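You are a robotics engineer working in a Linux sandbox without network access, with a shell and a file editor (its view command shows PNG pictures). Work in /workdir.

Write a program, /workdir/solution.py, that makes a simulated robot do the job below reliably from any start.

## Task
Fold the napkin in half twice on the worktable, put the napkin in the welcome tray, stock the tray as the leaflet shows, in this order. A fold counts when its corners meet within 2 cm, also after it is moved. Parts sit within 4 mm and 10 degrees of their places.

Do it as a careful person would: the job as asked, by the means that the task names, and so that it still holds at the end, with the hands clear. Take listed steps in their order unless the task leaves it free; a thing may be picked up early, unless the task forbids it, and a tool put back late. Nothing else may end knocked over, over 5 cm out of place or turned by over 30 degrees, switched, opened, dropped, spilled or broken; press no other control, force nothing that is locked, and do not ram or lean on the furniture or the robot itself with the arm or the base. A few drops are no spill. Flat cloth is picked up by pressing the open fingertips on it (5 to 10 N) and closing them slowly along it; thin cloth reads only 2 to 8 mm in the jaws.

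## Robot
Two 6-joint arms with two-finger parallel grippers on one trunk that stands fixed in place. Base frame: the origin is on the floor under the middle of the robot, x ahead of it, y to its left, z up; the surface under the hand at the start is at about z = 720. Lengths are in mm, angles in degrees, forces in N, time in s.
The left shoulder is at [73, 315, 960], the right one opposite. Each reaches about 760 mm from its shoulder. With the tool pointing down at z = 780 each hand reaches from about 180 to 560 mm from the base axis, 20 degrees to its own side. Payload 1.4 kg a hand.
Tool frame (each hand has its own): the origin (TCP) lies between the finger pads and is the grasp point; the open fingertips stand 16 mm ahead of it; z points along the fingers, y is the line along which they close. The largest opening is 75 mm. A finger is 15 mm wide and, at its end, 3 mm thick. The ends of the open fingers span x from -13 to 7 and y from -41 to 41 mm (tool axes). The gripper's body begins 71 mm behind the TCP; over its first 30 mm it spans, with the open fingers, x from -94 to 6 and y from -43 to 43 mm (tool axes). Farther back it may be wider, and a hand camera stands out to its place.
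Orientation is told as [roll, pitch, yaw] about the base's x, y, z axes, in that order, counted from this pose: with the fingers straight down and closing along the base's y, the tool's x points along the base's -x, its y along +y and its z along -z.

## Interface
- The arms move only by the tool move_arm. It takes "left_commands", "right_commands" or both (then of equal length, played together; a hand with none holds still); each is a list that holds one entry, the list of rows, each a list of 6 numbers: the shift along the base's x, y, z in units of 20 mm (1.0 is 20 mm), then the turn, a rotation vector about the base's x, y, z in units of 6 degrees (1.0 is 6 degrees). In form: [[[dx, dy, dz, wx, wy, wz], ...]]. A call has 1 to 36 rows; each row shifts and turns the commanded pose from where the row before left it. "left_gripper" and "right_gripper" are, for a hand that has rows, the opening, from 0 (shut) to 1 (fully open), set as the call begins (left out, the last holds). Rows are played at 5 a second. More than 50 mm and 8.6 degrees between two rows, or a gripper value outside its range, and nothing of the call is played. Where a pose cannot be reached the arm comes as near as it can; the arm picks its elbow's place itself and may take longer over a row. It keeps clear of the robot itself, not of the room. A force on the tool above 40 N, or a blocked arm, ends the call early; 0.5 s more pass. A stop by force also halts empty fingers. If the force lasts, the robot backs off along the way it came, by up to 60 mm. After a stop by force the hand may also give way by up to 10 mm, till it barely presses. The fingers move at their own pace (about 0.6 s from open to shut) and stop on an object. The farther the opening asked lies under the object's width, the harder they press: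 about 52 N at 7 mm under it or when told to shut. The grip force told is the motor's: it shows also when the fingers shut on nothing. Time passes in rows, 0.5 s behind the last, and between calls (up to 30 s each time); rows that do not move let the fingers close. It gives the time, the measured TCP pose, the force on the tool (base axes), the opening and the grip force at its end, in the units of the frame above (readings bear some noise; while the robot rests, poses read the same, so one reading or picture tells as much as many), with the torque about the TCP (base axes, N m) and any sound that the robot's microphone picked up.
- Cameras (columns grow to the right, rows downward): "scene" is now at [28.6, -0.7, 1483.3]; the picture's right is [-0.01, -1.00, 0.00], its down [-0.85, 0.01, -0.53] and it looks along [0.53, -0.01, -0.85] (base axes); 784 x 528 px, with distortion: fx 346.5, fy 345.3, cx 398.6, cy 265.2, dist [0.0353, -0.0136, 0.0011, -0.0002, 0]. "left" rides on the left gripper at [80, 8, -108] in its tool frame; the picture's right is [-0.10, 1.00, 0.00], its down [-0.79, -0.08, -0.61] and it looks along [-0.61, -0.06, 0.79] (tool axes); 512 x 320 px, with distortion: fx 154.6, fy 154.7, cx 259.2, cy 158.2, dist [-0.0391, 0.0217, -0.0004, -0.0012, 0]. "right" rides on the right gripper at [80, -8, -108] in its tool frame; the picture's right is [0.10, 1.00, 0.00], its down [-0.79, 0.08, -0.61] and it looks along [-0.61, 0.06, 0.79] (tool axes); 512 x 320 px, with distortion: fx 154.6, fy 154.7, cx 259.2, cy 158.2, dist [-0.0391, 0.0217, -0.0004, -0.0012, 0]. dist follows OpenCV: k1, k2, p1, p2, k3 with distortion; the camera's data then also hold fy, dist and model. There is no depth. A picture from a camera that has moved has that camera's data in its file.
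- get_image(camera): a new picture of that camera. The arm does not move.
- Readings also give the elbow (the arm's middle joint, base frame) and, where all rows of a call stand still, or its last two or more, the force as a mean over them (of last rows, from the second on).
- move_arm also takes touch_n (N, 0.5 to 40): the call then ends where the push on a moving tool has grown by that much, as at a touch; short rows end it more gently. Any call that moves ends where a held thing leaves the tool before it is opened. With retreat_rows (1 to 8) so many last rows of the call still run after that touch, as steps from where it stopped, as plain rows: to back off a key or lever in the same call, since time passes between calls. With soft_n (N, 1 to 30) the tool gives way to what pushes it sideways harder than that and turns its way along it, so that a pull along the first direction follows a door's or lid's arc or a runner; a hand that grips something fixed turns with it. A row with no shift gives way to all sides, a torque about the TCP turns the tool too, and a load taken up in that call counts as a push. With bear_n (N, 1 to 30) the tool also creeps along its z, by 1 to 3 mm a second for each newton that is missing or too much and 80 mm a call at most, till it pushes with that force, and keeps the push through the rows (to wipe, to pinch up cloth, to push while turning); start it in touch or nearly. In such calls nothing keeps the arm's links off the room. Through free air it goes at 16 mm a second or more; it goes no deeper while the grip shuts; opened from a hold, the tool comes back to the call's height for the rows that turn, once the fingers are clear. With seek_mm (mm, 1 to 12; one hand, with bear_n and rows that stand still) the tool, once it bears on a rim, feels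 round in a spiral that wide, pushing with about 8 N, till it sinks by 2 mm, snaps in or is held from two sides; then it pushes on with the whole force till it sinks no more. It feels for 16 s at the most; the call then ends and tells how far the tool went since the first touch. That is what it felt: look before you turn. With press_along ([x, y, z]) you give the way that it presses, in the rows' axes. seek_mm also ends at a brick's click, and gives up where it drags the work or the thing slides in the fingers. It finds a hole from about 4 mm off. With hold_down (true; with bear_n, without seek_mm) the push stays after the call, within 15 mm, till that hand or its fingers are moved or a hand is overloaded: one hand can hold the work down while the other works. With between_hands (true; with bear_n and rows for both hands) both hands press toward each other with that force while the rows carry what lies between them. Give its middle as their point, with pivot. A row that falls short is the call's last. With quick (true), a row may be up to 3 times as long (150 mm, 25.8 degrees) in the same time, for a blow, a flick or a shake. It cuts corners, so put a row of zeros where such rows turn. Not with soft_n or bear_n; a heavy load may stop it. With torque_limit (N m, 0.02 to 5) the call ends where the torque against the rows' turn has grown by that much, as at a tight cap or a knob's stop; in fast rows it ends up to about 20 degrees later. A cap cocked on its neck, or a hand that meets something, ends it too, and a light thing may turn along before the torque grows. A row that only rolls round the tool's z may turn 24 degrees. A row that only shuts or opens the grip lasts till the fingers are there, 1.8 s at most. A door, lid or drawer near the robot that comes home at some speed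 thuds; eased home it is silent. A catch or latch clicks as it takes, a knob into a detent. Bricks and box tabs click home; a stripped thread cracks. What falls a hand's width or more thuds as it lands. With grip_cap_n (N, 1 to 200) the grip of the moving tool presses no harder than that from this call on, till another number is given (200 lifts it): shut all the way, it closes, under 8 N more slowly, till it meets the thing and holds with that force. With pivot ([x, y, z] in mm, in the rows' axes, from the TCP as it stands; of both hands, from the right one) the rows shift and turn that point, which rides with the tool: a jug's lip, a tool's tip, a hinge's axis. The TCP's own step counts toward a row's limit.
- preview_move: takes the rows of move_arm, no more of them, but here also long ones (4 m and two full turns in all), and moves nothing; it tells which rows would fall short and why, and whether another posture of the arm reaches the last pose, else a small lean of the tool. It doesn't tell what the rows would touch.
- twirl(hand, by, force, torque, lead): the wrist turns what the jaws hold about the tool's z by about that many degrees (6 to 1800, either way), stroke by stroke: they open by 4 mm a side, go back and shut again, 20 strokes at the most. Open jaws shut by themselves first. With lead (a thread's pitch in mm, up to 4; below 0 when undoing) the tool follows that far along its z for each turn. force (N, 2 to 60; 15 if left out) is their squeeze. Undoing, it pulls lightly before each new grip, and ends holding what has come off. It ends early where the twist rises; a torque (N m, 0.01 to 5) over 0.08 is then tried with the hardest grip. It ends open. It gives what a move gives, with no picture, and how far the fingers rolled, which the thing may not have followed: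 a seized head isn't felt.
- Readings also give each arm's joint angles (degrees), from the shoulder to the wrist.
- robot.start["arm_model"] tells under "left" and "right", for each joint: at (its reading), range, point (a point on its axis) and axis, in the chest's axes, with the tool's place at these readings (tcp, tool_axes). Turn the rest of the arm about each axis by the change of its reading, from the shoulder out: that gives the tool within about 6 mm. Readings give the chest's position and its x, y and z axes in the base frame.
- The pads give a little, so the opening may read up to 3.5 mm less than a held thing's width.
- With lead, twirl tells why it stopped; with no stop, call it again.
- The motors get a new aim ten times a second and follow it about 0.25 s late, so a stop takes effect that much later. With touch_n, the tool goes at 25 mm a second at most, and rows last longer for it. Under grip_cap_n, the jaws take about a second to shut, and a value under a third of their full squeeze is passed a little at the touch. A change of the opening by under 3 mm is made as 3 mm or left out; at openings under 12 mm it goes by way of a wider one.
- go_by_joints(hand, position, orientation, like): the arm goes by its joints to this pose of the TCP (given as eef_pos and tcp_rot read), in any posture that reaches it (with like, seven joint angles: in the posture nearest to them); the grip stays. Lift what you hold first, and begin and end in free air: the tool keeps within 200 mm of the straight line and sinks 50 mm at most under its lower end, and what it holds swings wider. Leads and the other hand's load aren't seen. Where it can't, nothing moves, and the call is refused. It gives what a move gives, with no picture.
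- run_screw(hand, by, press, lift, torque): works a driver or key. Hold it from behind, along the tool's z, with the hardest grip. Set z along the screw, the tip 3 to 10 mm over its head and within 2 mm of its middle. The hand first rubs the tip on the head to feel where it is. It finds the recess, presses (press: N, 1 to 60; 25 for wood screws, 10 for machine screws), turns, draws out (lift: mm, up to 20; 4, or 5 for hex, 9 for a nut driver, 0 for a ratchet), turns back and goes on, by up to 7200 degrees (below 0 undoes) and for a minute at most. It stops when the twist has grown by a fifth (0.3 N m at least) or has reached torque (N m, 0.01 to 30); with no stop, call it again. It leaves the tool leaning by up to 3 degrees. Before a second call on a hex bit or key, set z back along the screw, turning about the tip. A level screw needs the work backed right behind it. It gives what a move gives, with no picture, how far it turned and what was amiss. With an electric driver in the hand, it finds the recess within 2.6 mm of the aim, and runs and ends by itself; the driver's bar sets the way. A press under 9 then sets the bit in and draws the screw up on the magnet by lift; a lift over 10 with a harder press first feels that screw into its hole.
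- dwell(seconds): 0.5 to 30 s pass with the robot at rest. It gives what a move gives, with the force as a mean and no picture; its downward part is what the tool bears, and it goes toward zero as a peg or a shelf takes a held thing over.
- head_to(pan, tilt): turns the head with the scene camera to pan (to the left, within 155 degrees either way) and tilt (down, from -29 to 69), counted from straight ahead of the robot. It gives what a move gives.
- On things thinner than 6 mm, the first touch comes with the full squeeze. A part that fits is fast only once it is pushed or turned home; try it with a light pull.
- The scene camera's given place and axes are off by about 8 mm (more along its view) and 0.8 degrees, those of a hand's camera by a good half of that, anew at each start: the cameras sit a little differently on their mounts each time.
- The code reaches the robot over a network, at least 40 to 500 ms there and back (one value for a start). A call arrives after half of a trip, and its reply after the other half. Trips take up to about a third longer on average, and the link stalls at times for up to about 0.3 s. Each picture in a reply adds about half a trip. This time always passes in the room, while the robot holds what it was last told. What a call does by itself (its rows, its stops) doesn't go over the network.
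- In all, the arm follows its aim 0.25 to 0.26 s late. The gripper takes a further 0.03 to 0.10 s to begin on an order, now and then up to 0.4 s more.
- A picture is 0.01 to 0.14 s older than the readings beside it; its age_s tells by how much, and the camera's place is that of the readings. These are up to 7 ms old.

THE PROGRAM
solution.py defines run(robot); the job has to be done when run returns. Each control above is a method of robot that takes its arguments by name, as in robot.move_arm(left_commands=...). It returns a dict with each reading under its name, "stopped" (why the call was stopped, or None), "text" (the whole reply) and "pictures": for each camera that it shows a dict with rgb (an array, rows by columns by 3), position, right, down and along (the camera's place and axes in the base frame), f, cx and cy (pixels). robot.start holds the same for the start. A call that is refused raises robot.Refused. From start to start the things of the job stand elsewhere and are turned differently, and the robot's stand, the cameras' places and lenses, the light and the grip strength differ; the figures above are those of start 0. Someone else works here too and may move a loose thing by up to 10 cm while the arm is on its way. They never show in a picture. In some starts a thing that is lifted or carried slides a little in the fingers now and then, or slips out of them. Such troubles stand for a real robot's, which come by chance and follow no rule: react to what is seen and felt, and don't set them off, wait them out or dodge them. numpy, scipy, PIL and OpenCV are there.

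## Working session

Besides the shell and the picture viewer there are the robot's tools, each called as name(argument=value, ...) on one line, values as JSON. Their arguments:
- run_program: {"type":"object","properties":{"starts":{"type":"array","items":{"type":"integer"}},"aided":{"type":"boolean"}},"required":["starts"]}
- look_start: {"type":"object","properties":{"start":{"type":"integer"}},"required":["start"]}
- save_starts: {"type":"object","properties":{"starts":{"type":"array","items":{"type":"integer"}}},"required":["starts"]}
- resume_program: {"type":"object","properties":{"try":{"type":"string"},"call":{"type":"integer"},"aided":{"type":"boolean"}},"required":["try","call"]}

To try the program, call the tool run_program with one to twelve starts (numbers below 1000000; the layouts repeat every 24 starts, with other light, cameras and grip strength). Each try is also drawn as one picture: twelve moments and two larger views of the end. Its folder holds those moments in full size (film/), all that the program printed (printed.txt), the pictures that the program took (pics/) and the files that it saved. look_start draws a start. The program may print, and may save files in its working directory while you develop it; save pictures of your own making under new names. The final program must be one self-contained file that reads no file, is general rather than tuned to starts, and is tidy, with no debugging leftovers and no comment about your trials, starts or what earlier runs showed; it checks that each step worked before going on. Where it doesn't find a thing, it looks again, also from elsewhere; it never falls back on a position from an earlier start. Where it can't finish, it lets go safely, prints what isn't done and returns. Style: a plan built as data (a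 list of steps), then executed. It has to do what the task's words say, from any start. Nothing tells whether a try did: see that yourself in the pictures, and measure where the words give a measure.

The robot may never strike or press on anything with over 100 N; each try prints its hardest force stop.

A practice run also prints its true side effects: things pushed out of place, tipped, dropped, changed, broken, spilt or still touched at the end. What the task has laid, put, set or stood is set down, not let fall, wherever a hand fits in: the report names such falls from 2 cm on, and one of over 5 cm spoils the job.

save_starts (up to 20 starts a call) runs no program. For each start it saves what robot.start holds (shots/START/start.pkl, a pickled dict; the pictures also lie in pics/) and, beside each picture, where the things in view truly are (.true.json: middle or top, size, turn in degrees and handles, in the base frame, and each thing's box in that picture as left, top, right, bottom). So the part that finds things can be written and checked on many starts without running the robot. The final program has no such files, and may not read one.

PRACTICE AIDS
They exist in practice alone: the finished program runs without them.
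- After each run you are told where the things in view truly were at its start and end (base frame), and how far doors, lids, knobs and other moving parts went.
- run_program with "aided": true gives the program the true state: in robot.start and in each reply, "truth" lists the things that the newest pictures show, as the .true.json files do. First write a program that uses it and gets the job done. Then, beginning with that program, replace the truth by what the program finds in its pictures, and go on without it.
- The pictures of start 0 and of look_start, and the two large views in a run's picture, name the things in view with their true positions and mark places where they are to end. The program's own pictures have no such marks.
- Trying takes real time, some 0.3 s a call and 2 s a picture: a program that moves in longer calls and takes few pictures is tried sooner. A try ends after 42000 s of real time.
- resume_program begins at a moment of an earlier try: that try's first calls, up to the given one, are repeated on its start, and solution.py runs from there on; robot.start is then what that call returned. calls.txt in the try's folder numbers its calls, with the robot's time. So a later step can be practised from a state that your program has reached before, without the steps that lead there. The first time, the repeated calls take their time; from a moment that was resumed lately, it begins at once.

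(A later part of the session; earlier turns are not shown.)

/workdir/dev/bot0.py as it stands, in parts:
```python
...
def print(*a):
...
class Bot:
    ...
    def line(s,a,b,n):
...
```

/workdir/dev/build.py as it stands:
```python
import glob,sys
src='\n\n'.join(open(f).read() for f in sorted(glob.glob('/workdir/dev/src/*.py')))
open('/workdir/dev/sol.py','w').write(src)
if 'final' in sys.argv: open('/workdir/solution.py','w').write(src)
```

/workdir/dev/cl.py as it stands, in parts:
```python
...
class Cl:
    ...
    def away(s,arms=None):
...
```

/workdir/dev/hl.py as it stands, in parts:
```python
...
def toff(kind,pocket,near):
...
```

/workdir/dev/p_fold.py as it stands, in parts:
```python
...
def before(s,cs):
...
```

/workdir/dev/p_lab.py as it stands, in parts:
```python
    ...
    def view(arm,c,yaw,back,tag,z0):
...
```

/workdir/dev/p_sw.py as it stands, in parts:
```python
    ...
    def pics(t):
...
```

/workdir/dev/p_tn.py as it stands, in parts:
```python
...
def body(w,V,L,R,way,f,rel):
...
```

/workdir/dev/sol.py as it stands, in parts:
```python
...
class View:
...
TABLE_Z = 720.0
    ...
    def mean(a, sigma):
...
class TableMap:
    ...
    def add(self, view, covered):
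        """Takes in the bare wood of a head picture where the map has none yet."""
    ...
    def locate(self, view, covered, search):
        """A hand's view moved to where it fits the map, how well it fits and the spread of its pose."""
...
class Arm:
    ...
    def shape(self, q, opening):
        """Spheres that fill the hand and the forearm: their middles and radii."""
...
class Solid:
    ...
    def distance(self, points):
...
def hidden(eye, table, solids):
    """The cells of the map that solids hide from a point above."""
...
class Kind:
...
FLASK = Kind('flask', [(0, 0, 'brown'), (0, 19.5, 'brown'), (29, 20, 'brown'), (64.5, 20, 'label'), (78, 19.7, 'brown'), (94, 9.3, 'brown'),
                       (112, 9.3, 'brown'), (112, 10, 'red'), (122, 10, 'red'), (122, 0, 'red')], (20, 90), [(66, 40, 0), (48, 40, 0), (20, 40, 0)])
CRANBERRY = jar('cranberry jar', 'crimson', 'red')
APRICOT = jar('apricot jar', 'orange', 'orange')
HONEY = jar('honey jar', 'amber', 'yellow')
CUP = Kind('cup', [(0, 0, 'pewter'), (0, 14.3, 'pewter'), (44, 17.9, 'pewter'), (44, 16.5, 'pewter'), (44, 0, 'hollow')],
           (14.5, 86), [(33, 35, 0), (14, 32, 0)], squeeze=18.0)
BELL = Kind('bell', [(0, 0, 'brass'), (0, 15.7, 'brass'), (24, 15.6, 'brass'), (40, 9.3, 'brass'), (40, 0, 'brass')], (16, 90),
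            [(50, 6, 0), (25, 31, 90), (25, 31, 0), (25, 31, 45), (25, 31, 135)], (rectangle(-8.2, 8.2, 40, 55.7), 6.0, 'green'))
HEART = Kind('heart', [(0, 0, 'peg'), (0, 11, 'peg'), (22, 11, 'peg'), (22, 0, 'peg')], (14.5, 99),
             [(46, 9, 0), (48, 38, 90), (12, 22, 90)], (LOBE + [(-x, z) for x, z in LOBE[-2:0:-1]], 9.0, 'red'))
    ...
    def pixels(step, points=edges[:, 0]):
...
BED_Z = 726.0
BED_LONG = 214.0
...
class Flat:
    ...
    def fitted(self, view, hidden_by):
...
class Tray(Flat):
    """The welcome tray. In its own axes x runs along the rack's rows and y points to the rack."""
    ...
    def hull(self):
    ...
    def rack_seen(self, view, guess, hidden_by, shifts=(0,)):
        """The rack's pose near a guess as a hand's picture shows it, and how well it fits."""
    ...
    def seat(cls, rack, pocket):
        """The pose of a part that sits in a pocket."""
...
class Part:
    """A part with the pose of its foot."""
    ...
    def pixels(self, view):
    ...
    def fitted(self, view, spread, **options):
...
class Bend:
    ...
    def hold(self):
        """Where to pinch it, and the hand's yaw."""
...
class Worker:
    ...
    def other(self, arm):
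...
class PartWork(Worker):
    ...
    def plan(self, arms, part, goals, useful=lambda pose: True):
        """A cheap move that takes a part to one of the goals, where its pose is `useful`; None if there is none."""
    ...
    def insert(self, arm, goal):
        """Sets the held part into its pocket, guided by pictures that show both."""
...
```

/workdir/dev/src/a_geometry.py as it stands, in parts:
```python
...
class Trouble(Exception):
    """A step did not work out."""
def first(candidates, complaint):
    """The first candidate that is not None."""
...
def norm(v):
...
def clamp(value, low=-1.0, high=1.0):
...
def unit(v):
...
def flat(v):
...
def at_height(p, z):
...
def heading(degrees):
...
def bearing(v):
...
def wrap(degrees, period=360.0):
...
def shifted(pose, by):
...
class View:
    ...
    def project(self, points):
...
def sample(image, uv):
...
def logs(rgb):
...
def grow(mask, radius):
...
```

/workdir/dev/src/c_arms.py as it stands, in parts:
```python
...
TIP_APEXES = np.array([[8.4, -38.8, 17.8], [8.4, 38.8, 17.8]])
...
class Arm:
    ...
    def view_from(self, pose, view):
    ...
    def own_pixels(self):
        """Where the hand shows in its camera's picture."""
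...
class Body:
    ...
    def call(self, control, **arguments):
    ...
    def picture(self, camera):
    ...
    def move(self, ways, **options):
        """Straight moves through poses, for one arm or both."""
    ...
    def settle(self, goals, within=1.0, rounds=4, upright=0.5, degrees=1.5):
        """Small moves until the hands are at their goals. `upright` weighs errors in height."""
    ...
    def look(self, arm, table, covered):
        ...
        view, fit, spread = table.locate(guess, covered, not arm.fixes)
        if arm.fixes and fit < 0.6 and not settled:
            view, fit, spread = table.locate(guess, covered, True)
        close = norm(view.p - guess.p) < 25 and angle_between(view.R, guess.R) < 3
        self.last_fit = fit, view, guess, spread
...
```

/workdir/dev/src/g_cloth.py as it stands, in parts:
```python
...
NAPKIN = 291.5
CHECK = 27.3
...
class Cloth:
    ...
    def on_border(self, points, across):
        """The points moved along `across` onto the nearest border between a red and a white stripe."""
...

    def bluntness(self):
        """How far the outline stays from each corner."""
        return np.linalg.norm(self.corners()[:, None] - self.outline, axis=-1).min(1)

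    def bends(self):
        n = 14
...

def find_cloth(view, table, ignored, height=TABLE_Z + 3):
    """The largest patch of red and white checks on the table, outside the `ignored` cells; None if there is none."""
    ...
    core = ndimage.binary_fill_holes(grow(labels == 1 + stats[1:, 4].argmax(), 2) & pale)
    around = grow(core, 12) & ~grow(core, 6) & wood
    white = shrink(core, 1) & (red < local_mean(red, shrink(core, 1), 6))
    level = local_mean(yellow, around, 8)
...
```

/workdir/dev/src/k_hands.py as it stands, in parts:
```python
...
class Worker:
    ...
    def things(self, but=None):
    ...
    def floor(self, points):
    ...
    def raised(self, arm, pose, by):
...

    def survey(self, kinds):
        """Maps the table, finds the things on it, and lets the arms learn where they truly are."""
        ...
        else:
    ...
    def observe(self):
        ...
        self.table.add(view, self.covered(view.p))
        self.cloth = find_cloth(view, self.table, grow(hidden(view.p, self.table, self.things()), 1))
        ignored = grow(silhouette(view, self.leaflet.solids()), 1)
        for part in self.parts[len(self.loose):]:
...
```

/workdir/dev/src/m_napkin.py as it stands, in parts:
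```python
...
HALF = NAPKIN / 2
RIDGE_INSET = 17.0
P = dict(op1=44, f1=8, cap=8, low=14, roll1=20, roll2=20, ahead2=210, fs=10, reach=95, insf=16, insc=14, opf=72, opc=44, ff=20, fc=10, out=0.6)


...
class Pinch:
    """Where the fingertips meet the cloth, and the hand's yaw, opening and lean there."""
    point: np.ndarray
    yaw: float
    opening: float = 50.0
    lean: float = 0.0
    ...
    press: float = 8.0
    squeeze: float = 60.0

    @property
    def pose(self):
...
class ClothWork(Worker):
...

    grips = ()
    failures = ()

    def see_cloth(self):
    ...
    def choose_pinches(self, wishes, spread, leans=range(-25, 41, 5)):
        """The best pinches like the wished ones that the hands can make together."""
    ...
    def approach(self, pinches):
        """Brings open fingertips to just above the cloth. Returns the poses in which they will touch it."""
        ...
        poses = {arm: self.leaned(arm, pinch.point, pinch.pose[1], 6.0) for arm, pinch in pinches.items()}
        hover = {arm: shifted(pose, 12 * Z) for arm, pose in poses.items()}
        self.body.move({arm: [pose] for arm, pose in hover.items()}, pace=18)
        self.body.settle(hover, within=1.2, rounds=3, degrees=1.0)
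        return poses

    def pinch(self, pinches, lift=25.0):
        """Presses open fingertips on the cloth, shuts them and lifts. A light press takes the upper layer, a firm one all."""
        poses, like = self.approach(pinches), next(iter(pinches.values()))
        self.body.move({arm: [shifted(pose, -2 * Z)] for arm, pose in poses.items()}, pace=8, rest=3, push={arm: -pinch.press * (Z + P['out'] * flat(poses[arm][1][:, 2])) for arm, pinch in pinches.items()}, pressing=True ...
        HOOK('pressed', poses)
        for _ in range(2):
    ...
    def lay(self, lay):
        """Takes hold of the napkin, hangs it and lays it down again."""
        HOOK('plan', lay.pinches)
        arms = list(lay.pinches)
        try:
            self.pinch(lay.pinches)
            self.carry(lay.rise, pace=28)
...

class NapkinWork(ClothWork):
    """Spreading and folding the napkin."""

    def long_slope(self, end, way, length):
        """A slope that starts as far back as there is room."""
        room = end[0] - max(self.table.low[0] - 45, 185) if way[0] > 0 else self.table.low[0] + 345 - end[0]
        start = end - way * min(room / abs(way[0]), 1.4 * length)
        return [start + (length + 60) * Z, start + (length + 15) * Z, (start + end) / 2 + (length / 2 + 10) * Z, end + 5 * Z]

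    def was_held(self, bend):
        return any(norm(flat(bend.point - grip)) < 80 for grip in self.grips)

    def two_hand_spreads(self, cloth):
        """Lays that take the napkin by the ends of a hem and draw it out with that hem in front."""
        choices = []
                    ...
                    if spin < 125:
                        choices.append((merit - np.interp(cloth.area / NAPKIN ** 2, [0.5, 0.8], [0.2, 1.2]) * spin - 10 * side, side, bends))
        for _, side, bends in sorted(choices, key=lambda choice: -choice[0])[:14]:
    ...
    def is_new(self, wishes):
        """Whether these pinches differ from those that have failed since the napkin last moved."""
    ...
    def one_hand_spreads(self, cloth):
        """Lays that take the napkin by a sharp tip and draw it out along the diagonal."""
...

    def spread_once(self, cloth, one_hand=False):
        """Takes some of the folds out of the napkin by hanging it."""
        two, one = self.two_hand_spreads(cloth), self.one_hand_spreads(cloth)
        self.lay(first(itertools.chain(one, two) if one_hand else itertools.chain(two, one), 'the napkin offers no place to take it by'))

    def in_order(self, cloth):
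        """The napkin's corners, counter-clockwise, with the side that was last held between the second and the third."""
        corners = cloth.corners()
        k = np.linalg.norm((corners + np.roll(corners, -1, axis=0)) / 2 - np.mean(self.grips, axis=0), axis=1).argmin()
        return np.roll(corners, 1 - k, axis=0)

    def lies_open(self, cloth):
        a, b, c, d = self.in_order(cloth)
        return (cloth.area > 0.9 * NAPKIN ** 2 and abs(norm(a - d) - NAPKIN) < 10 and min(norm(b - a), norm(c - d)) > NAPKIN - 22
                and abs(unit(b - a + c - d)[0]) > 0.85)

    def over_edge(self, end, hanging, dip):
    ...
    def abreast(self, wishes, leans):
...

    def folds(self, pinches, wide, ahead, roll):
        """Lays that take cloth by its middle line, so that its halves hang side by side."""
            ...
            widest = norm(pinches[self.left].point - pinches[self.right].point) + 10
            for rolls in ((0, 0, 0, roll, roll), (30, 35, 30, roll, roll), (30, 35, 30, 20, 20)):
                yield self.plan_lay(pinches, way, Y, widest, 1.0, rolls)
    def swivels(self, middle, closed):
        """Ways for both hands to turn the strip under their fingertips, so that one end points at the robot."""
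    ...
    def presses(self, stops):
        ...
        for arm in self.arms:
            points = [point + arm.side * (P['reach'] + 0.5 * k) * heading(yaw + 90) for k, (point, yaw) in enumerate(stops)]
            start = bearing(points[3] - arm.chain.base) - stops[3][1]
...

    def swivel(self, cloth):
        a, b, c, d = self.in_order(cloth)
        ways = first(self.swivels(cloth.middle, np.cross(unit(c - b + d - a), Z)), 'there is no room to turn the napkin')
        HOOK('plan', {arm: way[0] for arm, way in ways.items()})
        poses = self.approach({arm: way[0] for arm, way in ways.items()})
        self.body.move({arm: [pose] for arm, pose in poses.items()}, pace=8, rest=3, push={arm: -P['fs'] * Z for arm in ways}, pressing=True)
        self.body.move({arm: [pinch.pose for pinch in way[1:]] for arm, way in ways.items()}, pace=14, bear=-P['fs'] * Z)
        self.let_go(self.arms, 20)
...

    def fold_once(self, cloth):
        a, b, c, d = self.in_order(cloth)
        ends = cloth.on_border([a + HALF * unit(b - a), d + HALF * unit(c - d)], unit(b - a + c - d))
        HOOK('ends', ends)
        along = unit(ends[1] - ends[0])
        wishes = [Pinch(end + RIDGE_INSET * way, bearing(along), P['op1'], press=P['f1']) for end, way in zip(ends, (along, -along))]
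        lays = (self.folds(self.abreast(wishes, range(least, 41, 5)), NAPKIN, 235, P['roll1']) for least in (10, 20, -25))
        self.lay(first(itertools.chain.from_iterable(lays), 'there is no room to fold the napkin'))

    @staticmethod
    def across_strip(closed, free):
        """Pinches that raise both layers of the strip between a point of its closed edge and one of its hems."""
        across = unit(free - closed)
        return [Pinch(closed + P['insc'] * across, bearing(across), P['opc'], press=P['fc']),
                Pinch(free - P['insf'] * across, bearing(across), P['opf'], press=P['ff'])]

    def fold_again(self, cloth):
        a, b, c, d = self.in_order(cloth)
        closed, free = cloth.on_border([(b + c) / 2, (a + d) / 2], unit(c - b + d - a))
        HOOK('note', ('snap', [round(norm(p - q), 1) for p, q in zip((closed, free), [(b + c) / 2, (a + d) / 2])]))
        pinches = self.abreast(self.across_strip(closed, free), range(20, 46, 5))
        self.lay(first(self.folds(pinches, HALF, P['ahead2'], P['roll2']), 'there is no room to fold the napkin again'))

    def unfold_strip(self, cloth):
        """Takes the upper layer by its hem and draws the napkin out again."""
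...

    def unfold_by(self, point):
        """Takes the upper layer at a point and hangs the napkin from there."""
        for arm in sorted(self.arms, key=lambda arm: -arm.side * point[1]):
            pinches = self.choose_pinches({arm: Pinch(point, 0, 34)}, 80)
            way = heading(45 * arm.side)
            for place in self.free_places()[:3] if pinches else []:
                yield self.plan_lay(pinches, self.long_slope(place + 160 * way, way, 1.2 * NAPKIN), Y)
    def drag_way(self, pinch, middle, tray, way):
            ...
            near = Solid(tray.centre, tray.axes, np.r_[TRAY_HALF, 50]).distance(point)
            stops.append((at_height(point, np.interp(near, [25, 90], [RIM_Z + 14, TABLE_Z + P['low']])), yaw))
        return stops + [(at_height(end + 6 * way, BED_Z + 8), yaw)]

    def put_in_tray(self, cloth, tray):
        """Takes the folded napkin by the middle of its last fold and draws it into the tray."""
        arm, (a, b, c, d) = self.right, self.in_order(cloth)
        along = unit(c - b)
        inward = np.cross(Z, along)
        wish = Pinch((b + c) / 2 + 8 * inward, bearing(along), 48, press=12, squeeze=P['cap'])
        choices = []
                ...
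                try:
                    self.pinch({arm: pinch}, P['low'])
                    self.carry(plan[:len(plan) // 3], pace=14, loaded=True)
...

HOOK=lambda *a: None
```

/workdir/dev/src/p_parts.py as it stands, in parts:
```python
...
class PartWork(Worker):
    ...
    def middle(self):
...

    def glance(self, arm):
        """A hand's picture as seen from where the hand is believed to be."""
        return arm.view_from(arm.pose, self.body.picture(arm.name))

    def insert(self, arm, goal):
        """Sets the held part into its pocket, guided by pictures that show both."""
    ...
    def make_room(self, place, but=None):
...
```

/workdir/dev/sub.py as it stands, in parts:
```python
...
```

View /workdir/dev/a.png

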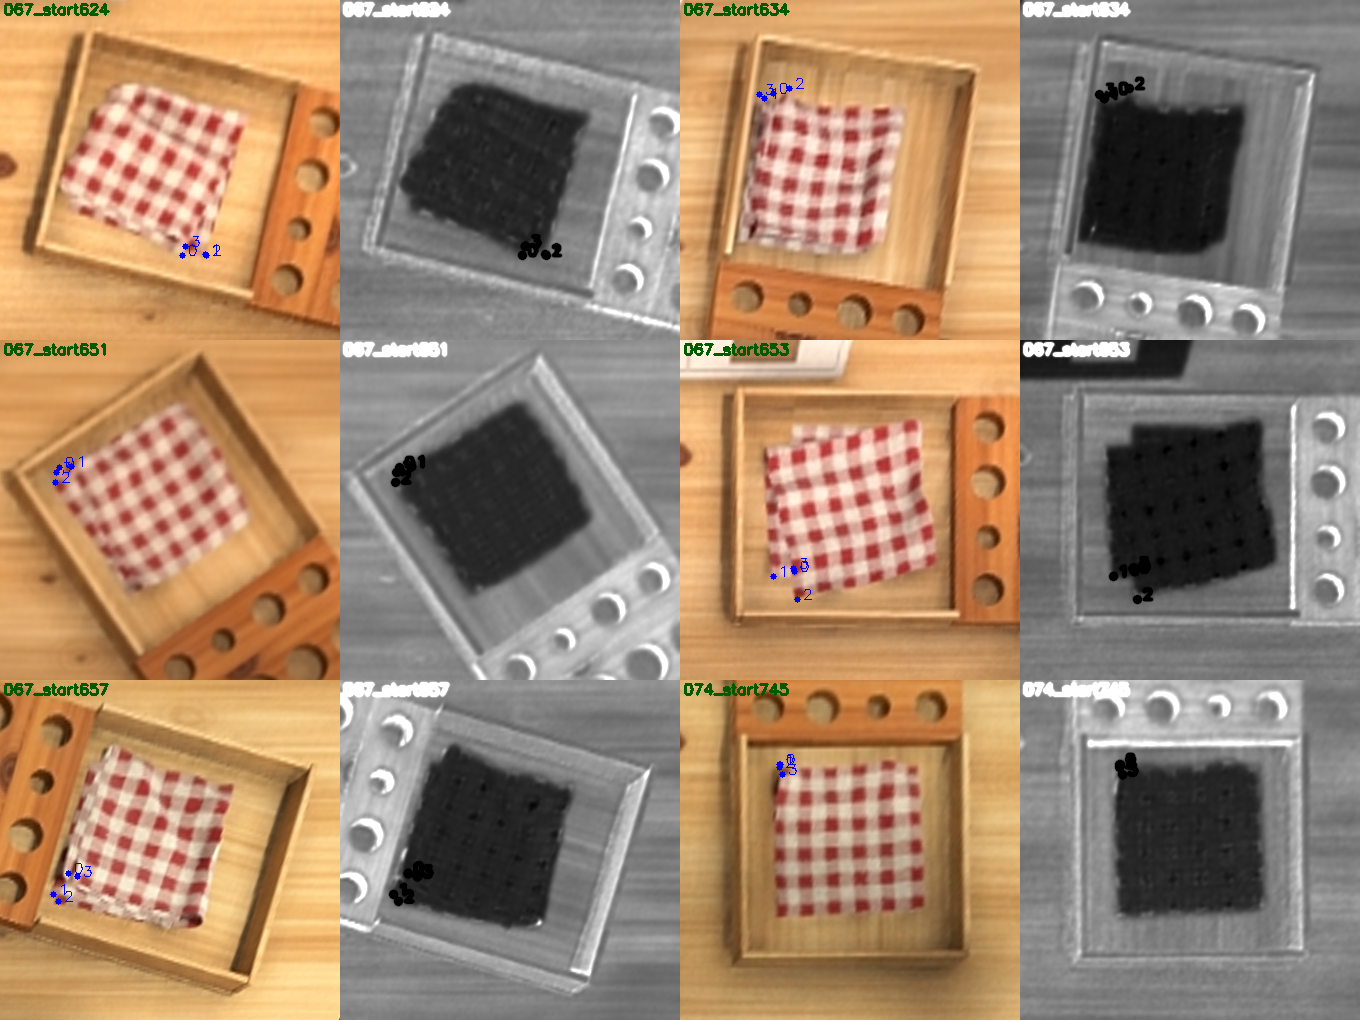

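```bash
cd /workdir/dev; python - <<'E'
from sub import sub
sub('src/g_cloth.py',
("    around = grow(core, 12) & ~grow(core, 6) & wood\n","    around = grow(core, 12) & ~grow(core, 6) & ~pale & ~ignored\n"),
("def find_cloth(view,",'''def stripe_phase(view, hidden_by, point, across):
    """How far a point of flat cloth lies beyond the middle of the nearest red stripe in a hand's picture."""
    s, d = np.meshgrid(np.arange(-1.5 * CHECK, 1.5 * CHECK + 0.1, 0.5), np.arange(-14, 15.0))
    uv = view.project(point + s[..., None] * across + d[..., None] * np.cross(Z, across))
    L, shown = logs(sample(view.rgb, uv)), sample(hidden_by.astype(np.float32), uv) < 0.01
    waves = np.stack([np.ones_like(s), np.cos(2 * np.pi * s / CHECK), np.sin(2 * np.pi * s / CHECK)], -1)
    _, cos, sin = np.linalg.lstsq(waves[shown], (L[..., 0] - L[..., 1])[shown], rcond=None)[0]
    HOOK('stripes', math.hypot(cos, sin), sample(view.rgb, uv) * shown[..., None], view)
    if math.hypot(cos, sin) < 0.03:
        raise Trouble('the napkin is not where it was seen')
    return -math.atan2(sin, cos) * CHECK / (2 * np.pi)


def find_cloth(view,'''))
sub('src/c_arms.py',
("        if arm.fixes and fit < 0.6 and not settled:\n            view, fit, spread = table.locate(guess, covered, True)\n",
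 "        if arm.fixes and fit < 0.6:\n            view, fit, spread = max((view, fit, spread), table.locate(guess, covered, True), key=lambda match: match[1])\n"))
sub('src/k_hands.py',
("    def survey(self, kinds):",'''    def glance(self, arm):
        """A hand's picture as seen from where the hand is believed to be."""
        return arm.view_from(arm.pose, self.body.picture(arm.name))

    def survey(self, kinds):'''),
("        self.cloth = find_cloth(view, self.table, grow(hidden(view.p, self.table, self.things()), 1))\n        ignored =","        self.cloth = self.cloth_in(view)\n        ignored ="),
("                break\n        self.cloth = find_cloth(view, self.table, grow(hidden(view.p, self.table, self.things()), 1))",
'''                break
        self.cloth = self.cloth_in(view)

    def cloth_in(self, view):
        ignored = grow(hidden(view.p, self.table, self.things(self.tray)), 1)
        cloth = find_cloth(view, self.table, ignored, TABLE_Z + 3)
        return find_cloth(view, self.table, ignored, BED_Z + 3) if cloth and self.tray.hull.distance(cloth.middle + Z) < 0 else cloth'''))
sub('src/g_cloth.py',("ignored, height=TABLE_Z + 3):","ignored, height):"))
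sub('src/p_parts.py',('''    def glance(self, arm):
        """A hand's picture as seen from where the hand is believed to be."""
        return arm.view_from(arm.pose, self.body.picture(arm.name))

''',''))
f='src/m_napkin.py'
sub(f,
("RIDGE_INSET = 17.0\nP = dict(op1=44, f1=8, cap=8, low=14, roll1=20, roll2=20, ahead2=210, fs=10, reach=95, insf=16, insc=14, opf=72, opc=44, ff=20, fc=10, out=0.6)\n",
 "DRAG_HEIGHT = 14.0\nSWIVEL_PRESS = 10.0\nMOST_HANDLINGS = 110\n"),
('''    """Where the fingertips meet the cloth, and the hand's yaw, opening and lean there."""''','''    """Where the fingertips meet the cloth, and the hand's yaw, opening and lean there.

    An `exact` pinch lies on a border between two stripes, by which the hand's picture guides it.
    """'''),
("    squeeze: float = 60.0\n","    squeeze: float = 60.0\n    exact: bool = False\n"),
("    grips = ()\n    failures = ()\n","    grips = failures = ()\n    handlings = 0\n"),
('''        hover = {arm: shifted(pose, 12 * Z) for arm, pose in poses.items()}
        self.body.move({arm: [pose] for arm, pose in hover.items()}, pace=18)
        self.body.settle(hover, within=1.2, rounds=3, degrees=1.0)
        return poses
''','''        self.hover(poses)
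        return poses

    def hover(self, poses, move=True):
        over = {arm: shifted(pose, 12 * Z) for arm, pose in poses.items()}
        if move:
            self.body.move({arm: [pose] for arm, pose in over.items()}, pace=18)
        self.body.settle(over, within=1.2, rounds=3, degrees=1.0)

    def off_border(self, arm, pinch):
        """How far beyond the border of an exact pinch the middle of the fingertips is, along their closing line."""
        across, tips = heading(pinch.yaw + 90), arm.pose[0] + arm.pose[1] @ TIP_APEXES.mean(0)
        phase = stripe_phase(self.glance(arm), arm.own_pixels(), at_height(tips, min(tips[2], TABLE_Z + 2)), across)
        return wrap(phase - math.copysign(CHECK / 4, self.cloth.phase(pinch.point, across)), CHECK)

    def press(self, pinches):
        """Presses open fingertips on the cloth, anew where they miss an exact pinch. Returns their poses."""
        poses = self.approach(pinches)

        def correct(arm, hovered, miss):
            across = heading(pinches[arm].yaw + 90)
            poses[arm] = shifted(poses[arm], ((hovered - poses[arm][0]) @ across - miss) * across)

        for arm in [arm for arm, pinch in pinches.items() if pinch.exact]:
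            miss = self.off_border(arm, pinches[arm])
            HOOK('miss', 'hover', arm, pinches[arm], miss)
            correct(arm, arm.pose[0], miss)
            self.hover({arm: poses[arm]}, abs(miss) > 4)
        arms = list(pinches)
        for allowed in (1.2, 1.5, 1.8, 2.4, np.inf):
            hovered = {arm: arm.pose[0] for arm in arms}
            self.body.move({arm: [shifted(poses[arm], -2 * Z)] for arm in arms}, pace=8, rest=3, pressing=True,
                           push={arm: -pinches[arm].press * (Z + 0.6 * flat(poses[arm][1][:, 2])) for arm in arms})
            misses = {arm: self.off_border(arm, pinches[arm]) for arm in arms if pinches[arm].exact}
            for arm, miss in misses.items():
                HOOK('miss', 'press', arm, pinches[arm], miss)
            arms = [arm for arm, miss in misses.items() if abs(miss) > allowed]
            if not arms:
                break
            for arm in arms:
                correct(arm, hovered[arm], misses[arm])
            self.body.move({arm: [shifted(arm.pose, 12 * Z)] for arm in arms}, pace=8)
            self.hover({arm: poses[arm] for arm in arms})
        return poses
'''),
('''        poses, like = self.approach(pinches), next(iter(pinches.values()))
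        self.body.move({arm: [shifted(pose, -2 * Z)] for arm, pose in poses.items()}, pace=8, rest=3, push={arm: -pinch.press * (Z + P['out'] * flat(poses[arm][1][:, 2])) for arm, pinch in pinches.items()}, pressing=True)
''','''        poses, like = self.press(pinches), next(iter(pinches.values()))
'''),
("        arms = list(lay.pinches)\n        try:","        arms = list(lay.pinches)\n        self.handlings += 1\n        try:"),
('''    """Spreading and folding the napkin."""
''','''    """Spreading and folding the napkin."""

    layers = 1
    hem_hand = None

    @property
    def leeway(self):
        """How much more the napkin's shape may be off once it has been handled very often."""
        return max(self.handlings - 20, 0) / 10
'''),
('''    def two_hand_spreads(self, cloth):
        """Lays that take the napkin by the ends of a hem and draw it out with that hem in front."""''','''    def two_hand_spreads(self, cloth, best_spin):
        """Lays that take the napkin by the ends of a hem and draw it out with that hem in front, turned by about `best_spin`."""'''),
("                        choices.append((merit - np.interp(cloth.area / NAPKIN ** 2, [0.5, 0.8], [0.2, 1.2]) * spin - 10 * side, side, bends))",
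 "                        weight = np.interp(cloth.area / NAPKIN ** 2, [0.5, 0.8], [0.2, 1.2]) + best_spin / 45\n                        choices.append((merit - weight * abs(spin - best_spin) - 10 * side, side, bends))"),
('''    def spread_once(self, cloth, one_hand=False):
        """Takes some of the folds out of the napkin by hanging it."""
        two, one = self.two_hand_spreads(cloth), self.one_hand_spreads(cloth)
        self.lay(first(itertools.chain(one, two) if one_hand else itertools.chain(two, one), 'the napkin offers no place to take it by'))
''','''    def spreads(self, cloth, stale):
        """Lays that take folds out of the napkin. They differ as the count of `stale` ones, which did no good, rises."""
        if self.layers == 2:
            yield from self.unfold_strip(cloth)
        if self.layers == 4:
            yield from self.unfold_packet(cloth)
        if stale > 3:
            yield from self.one_hand_spreads(cloth)
        yield from self.two_hand_spreads(cloth, 90 * (stale == 2 and cloth.area > 0.8 * NAPKIN ** 2))
        yield from self.one_hand_spreads(cloth)
        yield from self.unfold_packet(cloth)

    def spread(self):
        """Hangs the napkin and lays it down till it lies open, at least once."""
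        best, stale, cloth = 0, 0, self.see_cloth()
        while self.handlings < MOST_HANDLINGS:
            try:
                self.lay(self.planned(functools.partial(self.spreads, cloth, stale), cloth.middle, 'the napkin offers no place to take it by'))
                self.layers = 1
            except Trouble as trouble:
                HOOK('trouble', trouble)
                self.handlings += 1
            cloth = self.see_cloth()
            if self.lies_open():
                return
            best, stale = (cloth.area, 0) if cloth.area > best + 2000 or stale > 3 else (best, stale + 1)
        raise Trouble('the napkin does not come to lie open')

    def planned(self, plans, place, complaint):
        """The first of the plans. If there is none, parts are taken away from a place till there is."""
        for _ in range(3):
            with contextlib.suppress(Trouble):
                return first(plans(), complaint)
            if not any(norm(part.middle - place) < 330 for part in self.loose):
                break
            self.make_room(place)
            self.see_cloth()
        return first(plans(), complaint)
'''),
('''    def lies_open(self, cloth):
        a, b, c, d = self.in_order(cloth)
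        return (cloth.area > 0.9 * NAPKIN ** 2 and abs(norm(a - d) - NAPKIN) < 10 and min(norm(b - a), norm(c - d)) > NAPKIN - 22
                and abs(unit(b - a + c - d)[0]) > 0.85)
''','''    def measures(self):
        """The lengths of the napkin's sides and the bluntness of its corners, in order."""
        corners = self.in_order(self.cloth)
        return (np.linalg.norm(np.roll(corners, -1, axis=0) - corners, axis=1),
                np.linalg.norm(corners[:, None] - self.cloth.outline, axis=-1).min(1))

    def lies_open(self):
        if len(self.grips) < 2 or self.cloth.area < (0.9 - self.leeway / 200) * NAPKIN ** 2:
            return False
        (a, b, c, d), (sides, blunt) = self.in_order(self.cloth), self.measures()
        return (abs(unit(b - a + c - d)[0]) > 0.85 and abs(sides[3] - NAPKIN + 2) < 9 + self.leeway
                and min(sides[::2]) > NAPKIN - 23 - self.leeway and (blunt < np.add([14, 17, 17, 14], self.leeway)).all())

    def is_strip(self):
        """Whether the napkin is folded in half with its corners together: else one layer would stand out."""
        sides, blunt = self.measures()
        return (np.abs(sides - [143, 287, 143, 289]) < np.add([7, 12, 7, 8], self.leeway)).all() and max(blunt[[0, 3]]) < 13 + self.leeway

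    def is_packet(self):
        """Whether the napkin is folded twice with its corners together."""
        return (np.abs(self.measures()[0] - 143) < 11 + self.leeway).all()

    def lies_in_tray(self):
        inside = np.abs((self.cloth.outline - self.tray.bed) @ self.tray.axes)[:, :2] < BED_LONG / 2 + 3
        return inside.all() and (np.abs(self.cloth.sides() - 143) < 16 + self.leeway).all()
'''),
("    def folds(self, pinches, wide, ahead, roll):","    def folds(self, pinches, wide, ahead):"),
("((0, 0, 0, roll, roll), (30, 35, 30, roll, roll), (30, 35, 30, 20, 20))","((0, 0, 0, 20, 20), (30, 35, 30, 20, 20))"),
("(P['reach'] + 0.5 * k)","(95 + 0.5 * k)"),
('''    def swivel(self, cloth):
        a, b, c, d = self.in_order(cloth)
        ways = first(self.swivels(cloth.middle, np.cross(unit(c - b + d - a), Z)), 'there is no room to turn the napkin')
''','''    def swivel(self):
        cloth, (a, b, c, d) = self.cloth, self.in_order(self.cloth)
        ways = self.planned(functools.partial(self.swivels, cloth.middle, np.cross(unit(c - b + d - a), Z)), cloth.middle,
                            'there is no room to turn the napkin')
        self.handlings += 1
'''),
("push={arm: -P['fs'] * Z for arm in ways}","push=dict.fromkeys(ways, -SWIVEL_PRESS * Z)"),
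("bear=-P['fs'] * Z","bear=-SWIVEL_PRESS * Z"),
('''    def fold_once(self, cloth):
        a, b, c, d = self.in_order(cloth)
        ends = cloth.on_border(''','''    def fold_once(self):
        a, b, c, d = self.in_order(self.cloth)
        ends = self.cloth.on_border('''),
('''        wishes = [Pinch(end + RIDGE_INSET * way, bearing(along), P['op1'], press=P['f1']) for end, way in zip(ends, (along, -along))]
        lays = (self.folds(self.abreast(wishes, range(least, 41, 5)), NAPKIN, 235, P['roll1']) for least in (10, 20, -25))
        self.lay(first(itertools.chain.from_iterable(lays), 'there is no room to fold the napkin'))
''','''        wishes = [Pinch(end + 17 * way, bearing(along), 44, exact=True) for end, way in zip(ends, (along, -along))]
        self.lay(self.planned(lambda: (lay for least in (10, 20, -25) for lay in self.folds(self.abreast(wishes, range(least, 41, 5)), NAPKIN, 235)),
                              self.cloth.middle, 'there is no room to fold the napkin'))
        self.layers = 2
'''),
('''        return [Pinch(closed + P['insc'] * across, bearing(across), P['opc'], press=P['fc']),
                Pinch(free - P['insf'] * across, bearing(across), P['opf'], press=P['ff'])]

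    def fold_again(self, cloth):
        a, b, c, d = self.in_order(cloth)
        closed, free = cloth.on_border([(b + c) / 2, (a + d) / 2], unit(c - b + d - a))
''','''        return [Pinch(closed + 14 * across, bearing(across), 44, press=10, exact=True),
                Pinch(free - 16 * across, bearing(across), 72, press=20, exact=True)]

    def fold_again(self):
        a, b, c, d = self.in_order(self.cloth)
        closed, free = self.cloth.on_border([(b + c) / 2, (a + d) / 2], unit(c - b + d - a))
'''),
('''        pinches = self.abreast(self.across_strip(closed, free), range(20, 46, 5))
        self.lay(first(self.folds(pinches, HALF, P['ahead2'], P['roll2']), 'there is no room to fold the napkin again'))
''','''        self.lay(self.planned(lambda: self.folds(self.abreast(self.across_strip(closed, free), range(20, 46, 5)), HALF, 210),
                              self.cloth.middle, 'there is no room to fold the napkin again'))
        self.layers, self.hem_hand = 4, self.left if free[1] > closed[1] else self.right

    def inside_corners(self, cloth, by):
        """The point that lies so far inside the stack of the four corners."""
        corner = max(self.in_order(cloth)[::3], key=lambda corner: self.hem_hand.side * corner[1]) if self.hem_hand else cloth.corners()[0]
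        return corner + by * unit(cloth.middle - corner)

    def pat(self):
        """Presses the stack of corners flat."""
        point = self.inside_corners(self.cloth, 12)
        pinches = first((self.choose_pinches({arm: Pinch(point, 0, 8)}, 80) for arm in sorted(self.arms, key=lambda arm: -arm.side * point[1])),
                        'no hand reaches the corners')
        HOOK('plan', pinches)
        for arm, pose in self.approach({arm: replace(pinch, point=point + 15 * Z) for arm, pinch in pinches.items()}).items():
            self.body.move({arm: [shifted(pose, -12 * Z)]}, pace=6, rest=3, push={arm: -10 * Z}, pressing=True)
            self.body.call('dwell', seconds=2)
            self.body.move({arm: [self.raised(arm, pose, 45)]}, pace=12)
'''),
('''    def unfold_by(self, point):
        """Takes the upper layer at a point and hangs the napkin from there."""
        for arm in sorted(self.arms, key=lambda arm: -arm.side * point[1]):
            pinches = self.choose_pinches({arm: Pinch(point, 0, 34)}, 80)
            way = heading(45 * arm.side)
''','''    def unfold_packet(self, cloth):
        """Takes the upper layer near its corner and hangs the napkin from there."""
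        for by, arm in itertools.product((46, 60, 75, 100), sorted(self.arms, key=lambda arm: -arm.side * cloth.middle[1])):
            point = self.inside_corners(cloth, by)
            wishes = {arm: Pinch(at_height(point, min(self.tray.floor(point), BED_Z) + 3), 0, 34)}
            pinches, way = self.is_new(wishes) and self.choose_pinches(wishes, 80), heading(45 * arm.side)
'''),
("TABLE_Z + P['low']","TABLE_Z + DRAG_HEIGHT"),
('''    def put_in_tray(self, cloth, tray):
        """Takes the folded napkin by the middle of its last fold and draws it into the tray."""
        arm, (a, b, c, d) = self.right, self.in_order(cloth)''','''    def put_in_tray(self):
        """Takes the folded napkin by the middle of its last fold and draws it into the tray."""
        arm, cloth, tray, (a, b, c, d) = self.right, self.cloth, self.tray, self.in_order(self.cloth)'''),
("squeeze=P['cap'])","squeeze=8)"),
("self.pinch({arm: pinch}, P['low'])","self.pinch({arm: pinch}, DRAG_HEIGHT)"),
("class NapkinWork(ClothWork):","class NapkinWork(ClothWork, PartWork):"),
("\nHOOK=lambda *a: None",""),
)
sub('src/g_cloth.py',('''    def bluntness(self):
        """How far the outline stays from each corner."""
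        return np.linalg.norm(self.corners()[:, None] - self.outline, axis=-1).min(1)

''',''))
E
git mv 2>/dev/null; mv src/p_parts.py src/l_parts.py; tail -5 src/m_napkin.py; sed -n 1,40p src/a_geometry.py; cat mock.py | cut -c1-240
```

```text
                finally:
                    self.let_go([arm], 26)
                return
        raise Trouble('the tray is out of reach')

"""Folds the napkin twice, lays it in the welcome tray and stocks the tray as the leaflet shows.

Lengths are in mm. A pose is a pair (position, rotation matrix). The head camera, levelled on the
table's edges, gives a map of the table top. Hand pictures are matched to that map, which tells
where the soft arms truly are; all work is done in the frame of that map.
"""
import cmath
import contextlib
import copy
import functools
import itertools
import math
from dataclasses import dataclass, field, replace

import cv2
import numpy as np
from scipy import ndimage
from scipy.optimize import least_squares, minimize
from scipy.spatial.transform import Rotation

# ---------------------------------------------------------------- geometry

X, Y, Z = np.eye(3)
DOWN = np.diag([-1.0, 1.0, -1.0])
JOINTS = [0, 1, 3, 4, 5, 6]


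class Trouble(Exception):
    """A step did not work out."""


def first(candidates, complaint):
    """The first candidate that is not None."""
    for candidate in candidates:
        if candidate is not None:
            return candidate
    raise Trouble(complaint)


def norm(v):
"""offline kinematic stand-in for the robot"""
import sys,json,pickle; sys.path.insert(0,'/workdir/dev')
import sol
from sol import *
import hs
import traceback
NAMES=['finger']*2*len(FINGER)+['body']*9+['neck','m1','m2','wrist','rod','rod','cam']+['fore']*7+['mot']*2
class Mock:
    class Refused(Exception): pass
    def __init__(s,n):
        s.start=pickle.load(open(f'/workdir/shots/{n%24}/start.pkl','rb')); s.arms={k:Arm(k,s.start) for k in('left','right')}
        s.cmd={k:a.read for k,a in s.arms.items()}; s.qc={k:a.q.copy() for k,a in s.arms.items()}; s.open={k:75. for k in s.arms}
        s.t=0; s.solids=lambda:[]; s.held=1.5; s.reset()
    def reset(s): s.gap=s.room=1e3; s.j3=1e3; s.short=0
    def reply(s,text=''):
        r=dict(stopped=None,text=text,time_s=s.t)
        for k,a in s.arms.items():
            p,R=a.chain.pose(a.q); y=hs.ypl(R); q=np.zeros(7); q[JOINTS]=np.degrees(a.q)
            r.update({k+'_eef_pos':p,k+'_tcp_rot':[y[2],-y[1],y[0]],k+'_joint angles':q,k+'_opening':s.open[k],k+'_finger_force':20,k+'_contact_force':[0,0,0]})
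        return r
    def head_to(s,**k): return s.reply()
    def dwell(s,**k): return s.reply()
    def move_arm(s,**k):
        c0=dict(s.cmd); text=''; n=max(len(k.get(a+'_commands',[[]])[0]) for a in s.arms); assert 1<=n<=36; s.t+=n/5+.8
        for h in s.arms:
            if h+'_gripper' in k: s.open[h]=k[h+'_gripper']*75 or s.held
        for i in range(n):
            for h,a in s.arms.items():
                if h+'_commands' not in k: continue
                r=np.array(k[h+'_commands'][0][i]); assert norm(r[:3])<=(7.5 if k.get("quick") else 2.5) and norm(r[3:])<=8.6/6,r
                c=s.cmd[h]=s.cmd[h][0]+20*r[:3],turn(np.radians(6*r[3:]))@s.cmd[h][1]; q=a.chain.solve(c,0)
                if q is None: text='out of reach'; s.short+=1; s.short==1 and print('SHORT',h,i,n,np.degrees(s.qc[h]).round(),c[0].round(),hs.ypl(c[1]).round(),'belief err',s.w and [(x.chain.pose(x.q+x.lag)[0]-c0[h][0]).round() for x in s.w
                s.qc[h]=q; a.q=np.clip(a.q,q-SLACK,q+SLACK); s.j3=min(s.j3,np.degrees(q[2]))
            S=[a.shape(a.q,s.open[h]) for h,a in s.arms.items()]; g=gap_between(*S); s.near(S)
            if g<s.gap: s.gap=g; a,b=S; D=np.linalg.norm(a[0][:,None]-b[0][None],axis=-1)-a[1][:,None]-b[1][None]; i_,j_=np.unravel_index(D.argmin(),D.shape); s.gapwhy=[NAMES[i_],NAMES[j_],a[0][i_].round()]+[f'{f.name}:{f.lineno}' for f in 
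        return s.reply(text)
    def near(s,S):
        for (c,r),h in zip(S,s.arms):
            for j,x in enumerate(s.solids()):
                d=x.distance(c+max(0,718-c[:,2].min())*Z)-r
                if d.min()<s.room:
                    s.room=d.min(); s.why=f"({h} {NAMES[d.argmin()]} vs {j}@{x.centre.round()} nib {nib_of(s.arms[h].chain.pose(s.arms[h].q)).round()} in {[f.name for f in traceback.extract_stack() if 'sol.py' in f.filename][-7:-3]})"
    def report(s):
        r=f'gap {s.gap:.0f} {s.gapwhy if s.gap<32 else ""} room {s.room:.0f} {s.why if s.room<4 else ""} j3 {s.j3:.0f} short {s.short} t {s.t:.0f}'; s.reset(); return r
def true_things(n):
    T=json.load(open(f'/workdir/shots/{n%24}/pics/000_scene.true.json')); return T if isinstance(T,list) else T['things']
def worker(cls,n,all_=None):
    hs.log=lambda *a:None
    m=Mock(n); hs.STATE['all']=T=all_ or true_things(n)
    class W(cls):
        def things(s): return hs.tsolids()
        def look(s,arm): pass
    w=W(m); w.table=TableMap(np.array([t for t in T if t['name']=='worktable'][0]['top'][:2])); m.solids=w.solids; m.w=w
    w.covered=np.zeros_like(w.table.known); return w,m
```

```bash
cd /workdir/dev; python - <<'E'
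from sub import sub
f='src/m_napkin.py'
sub(f,
("    layers = 1\n    hem_hand = None\n","    layers = 1\n    open_corner = 0\n"),
("        self.layers, self.hem_hand = 4, self.left if free[1] > closed[1] else self.right","        self.layers, self.open_corner = 4, 3 if free[1] > closed[1] else 0"),
("        corner = max(self.in_order(cloth)[::3], key=lambda corner: self.hem_hand.side * corner[1]) if self.hem_hand else cloth.corners()[0]\n","        corner = self.in_order(cloth)[self.open_corner]\n"),
("- np.mean(self.grips, axis=0), axis=1).argmin()","- np.mean(self.grips or corners[:1], axis=0), axis=1).argmin()"))
open('src/z_job.py','w').write('''# ---------------------------------------------------------------- the job


@dataclass
class Step:
    """A step of the job. `shape` tells whether the napkin looks as it should after it; if not, the napkin is begun anew."""
    text: str
    work: callable
    arguments: tuple = ()
    shape: callable = None


class Job(NapkinWork):
    """Carries out a plan."""

    def napkin_step(self, step, before):
        """Tells whether a step on the napkin worked. It is tried again while the napkin keeps the shape from the step before."""
        for _ in range(3):
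            grips = self.grips
            try:
                step.work(self)
            except Trouble as trouble:
                HOOK('trouble', trouble)
                self.grips = grips
                self.handlings += 1
                self.see_cloth()
                if before.shape and before.shape(self):
                    continue
                return False
            self.see_cloth()
            HOOK('did', step, step.shape(self))
            return step.shape(self)
        return False

    def carry_out(self, plan):
        """Does the steps in their order. `done` counts those that hold."""
        self.done = 0
        while self.done < len(plan):
            step = plan[self.done]
            if step.shape is None:
                step.work(self, *step.arguments)
            elif not self.napkin_step(step, plan[self.done - 1]):
                self.done = next(k for k, other in enumerate(plan) if other.shape)
                if self.handlings >= MOST_HANDLINGS:
                    raise Trouble('the corners of the napkin do not come together')
                continue
            self.done += 1

    def withdraw(self):
        """Lets go of what the hands hold and takes them away."""
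        for action in (*(functools.partial(self.rid_of, arm) for arm in self.arms), self.park):
            with contextlib.suppress(Exception):
                action()


# The pocket of each part, in the order of the leaflet.
STOCK = [(FLASK, 0), (CRANBERRY, 1), (APRICOT, 2), (HONEY, 3), (HEART, 6), (BELL, 5), (CUP, 4), (CUP, 7)]
PLAN = [Step('find the things on the table', Job.survey, ([kind for kind, _ in STOCK],)),
        Step('spread the napkin', Job.spread, shape=Job.lies_open),
        Step('fold the napkin in half', Job.fold_once, shape=Job.is_strip),
        Step('turn the napkin', Job.swivel, shape=Job.is_strip),
        Step('fold the napkin in half again', Job.fold_again, shape=Job.is_packet),
        Step('flatten the corners of the napkin', Job.pat, shape=Job.is_packet),
        Step('put the napkin in the tray', Job.put_in_tray, shape=Job.lies_in_tray),
        *(Step(f'set the {kind.name} in pocket {pocket + 1}', Job.stock, (kind, pocket)) for kind, pocket in STOCK),
        Step('check the tray', Job.check_stock)]


def run(robot):
    job = Job(robot)
    try:
        job.carry_out(PLAN)
    except Exception as trouble:
        HOOK('trouble', trouble)
        job.withdraw()
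        print(f'Stopped: {trouble}. Not done:', '; '.join(step.text for step in PLAN[job.done:]))
    else:
        print('The napkin is folded twice and lies in the stocked tray.')


HOOK=lambda *a: None
''')
E
cat > t119.py <<'E'
import sys; sys.path.insert(0,'/workdir/dev')
from hl import *
import glob, vw
ims=[]
for r in sorted(glob.glob('/workdir/runs/083_*')):
    P=pickle.load(open(r+'/pics.pkl','rb')); out=[]
    for p in P:
        if p.get('what')!='seated': continue
        v,kind,pocket=p['view'],p['kind'],p['pocket']; STATE['truth']=p['truth']
        part=Part(kind,Tray.seat(p['rack'],pocket))
        others=[Part(k,Tray.seat(p['rack'],j)) for j,k in p['seated'].items()]
        hid=np.any([p['hand'],part.pixels(v)]+[o.pixels(v) for o in others],axis=0)
        rack,fit=Tray(np.zeros(3),0).rack_seen(v,p['rack'],grow(hid,1))
        part=Part(kind,Tray.seat(rack,pocket))
        hid=np.any([p['hand']]+[o.pixels(v) for o in others if norm(o.middle-v.p)<norm(part.middle-v.p)],axis=0)
        s=part.fitted(v,np.array([1.5,1.5,2,2,2,6]),reaches=(4,3,2,1.5,1.5),hidden_by=hid)
        t=toff(kind,pocket,part.middle); tilt=np.degrees(np.arccos(clamp(s.pose[1][2,2]))); yaw=wrap(bearing(s.pose[1][:,0])-bearing(rack[1][:,0]),180)
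        d=s.middle-part.middle
        bad=float(t.split('tilt')[1].split()[0])>5
        out.append(f'{kind.name[:3]} {fit:.2f}/{s.fit:.2f} z{d[2]:.0f} t{tilt:.0f}'+(f' y{yaw:.0f}/{t.split("yaw")[1]}' if kind.slab else '')+(' BAD'+t if bad else ''))
        if bad:
            u,w=v.project(part.middle).astype(int); ims.append(cv2.resize(np.pad(v.rgb,((60,60),(60,60),(0,0)))[w:w+120,u:u+120],None,fx=2,fy=2))
    print(r[-3:],' | '.join(out))
vw.sheet(ims,6)
E
echo "    def check_stock(self): pass" >> src/l_parts.py; python build.py; python t119.py
```

```text
840 fla 0.98/0.75 z1 t1 | cra 0.86/0.59 z-1 t0 | apr 0.85/0.71 z-1 t1 | hon 0.84/0.79 z1 t1 | hea 0.86/0.65 z1 t2 y-2/ -2 | bel 0.85/0.61 z-0 t2 y-1/ -2 | cup 0.70/0.58 z-0 t1
841 
843 cra 0.95/0.72 z-1 t1 | apr 0.99/0.79 z0 t4 | hon 0.86/0.70 z1 t0 | bel 0.97/0.57 z-1 t0 y-2/ -5 | cup 0.81/0.79 z0 t3 | cup 0.89/0.72 z-0 t2
844 fla 0.95/0.64 z1 t0 | cra 0.94/0.62 z-1 t2 | apr 0.80/0.72 z-2 t0 | hon 0.87/0.72 z1 t1 | hea 0.84/0.75 z1 t0 y-1/ 0 | bel 0.82/0.74 z1 t1 y-0/ -1 | cup 0.89/0.24 z-1 t1 BAD[ 6.4 -1.1  3. ] tilt 50 | cup 0.89/0.54 z0 t3
845 fla 0.95/0.64 z-0 t0 | cra 0.84/0.55 z-2 t1 | apr 0.81/0.57 z-1 t1 | hon 0.61/1.00 z2 t1 | hea 0.59/0.22 z0 t1 y-4/ -12 BAD[-3.   0.2 13. ] tilt 7 yaw -12
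846 fla 1.00/0.79 z1 t0 | cra 0.93/0.75 z-1 t1 | apr 0.92/0.82 z-0 t1 | hon 0.96/0.72 z-1 t1 | hea 0.92/0.74 z0 t0 y-2/ -2 | bel 0.90/0.64 z1 t1 y-4/ -9 | cup 0.78/0.17 z-1 t1 BAD[-5.3 -0.8  2. ] tilt 56 | cup 0.80/0.26 z0 t1 BAD[-9.5  3.1  2. ] tilt 55
848 fla 1.00/0.67 z2 t1 | cra 0.88/0.53 z-1 t1 | apr 0.96/0.72 z-1 t1 | hon 0.98/0.63 z-1 t2 | bel 0.72/0.63 z-0 t0 y1/ 10 | cup 0.80/0.37 z-1 t1 BAD[-2.7  8.5  3. ] tilt 46 | cup 0.61/0.53 z-1 t3
850 fla 0.98/0.85 z0 t1 | cra 0.97/0.67 z-1 t1 | apr 0.88/0.74 z-3 t1 | hon 0.97/0.72 z-1 t0 | hea 0.90/0.75 z1 t1 y-3/ -3 | bel 0.81/0.71 z1 t1 y2/ 1 | cup 0.81/0.65 z-1 t1 | cup 0.80/0.22 z1 t1 BAD[ 1.6 -1.9  1. ] tilt 60
851 fla 0.86/0.31 z0 t1 BAD[-66.1 -41.4 -40. ] tilt 107 | cra 0.91/0.65 z-1 t2 | apr 0.91/0.84 z0 t0 | hon 0.92/0.72 z-1 t1 | hea 0.89/0.70 z0 t1 y-1/ 0 | bel 0.98/0.70 z1 t0 y1/ 1 | cup 0.97/0.63 z1 t1
853 fla 0.97/0.82 z1 t0 | cra 0.91/0.78 z-1 t1 | apr 0.97/0.77 z-0 t2 | hon 0.97/0.82 z1 t1 | hea 0.95/0.68 z1 t0 y-3/ -3 | bel 0.95/0.69 z-0 t2 y3/ 2 | cup 0.89/0.60 z0 t1 | cup 0.95/0.59 z1 t1
857 fla 0.88/0.76 z1 t0 | cra 0.94/0.51 z-5 t1 BAD[ 0.4 -1.2  0. ] tilt 180 | apr 0.95/0.79 z-0 t1 | hon 0.93/0.72 z-1 t1 | hea 0.94/0.60 z1 t0 y-2/ -3 | bel 0.89/0.67 z-0 t1 y2/ -1 | cup 0.90/0.64 z0 t1 | cup 0.87/0.60 z-0 t1
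862 fla 1.00/0.74 z-0 t1 | cra 0.96/0.54 z-1 t1 | apr 0.90/0.80 z-1 t2 | hon 0.98/0.61 z-1 t1 | hea 0.50/0.29 z-1 t1 y0/ 1 BAD[ 18.  -1. -12.] tilt 82 yaw 1 | bel 0.89/0.60 z0 t1 y-1/ -1 | cup 0.98/0.28 z2 t1 BAD[ 6.7 -2.4  4. ] tilt 35 | cup 0.73/0.70 z-0 t1
```

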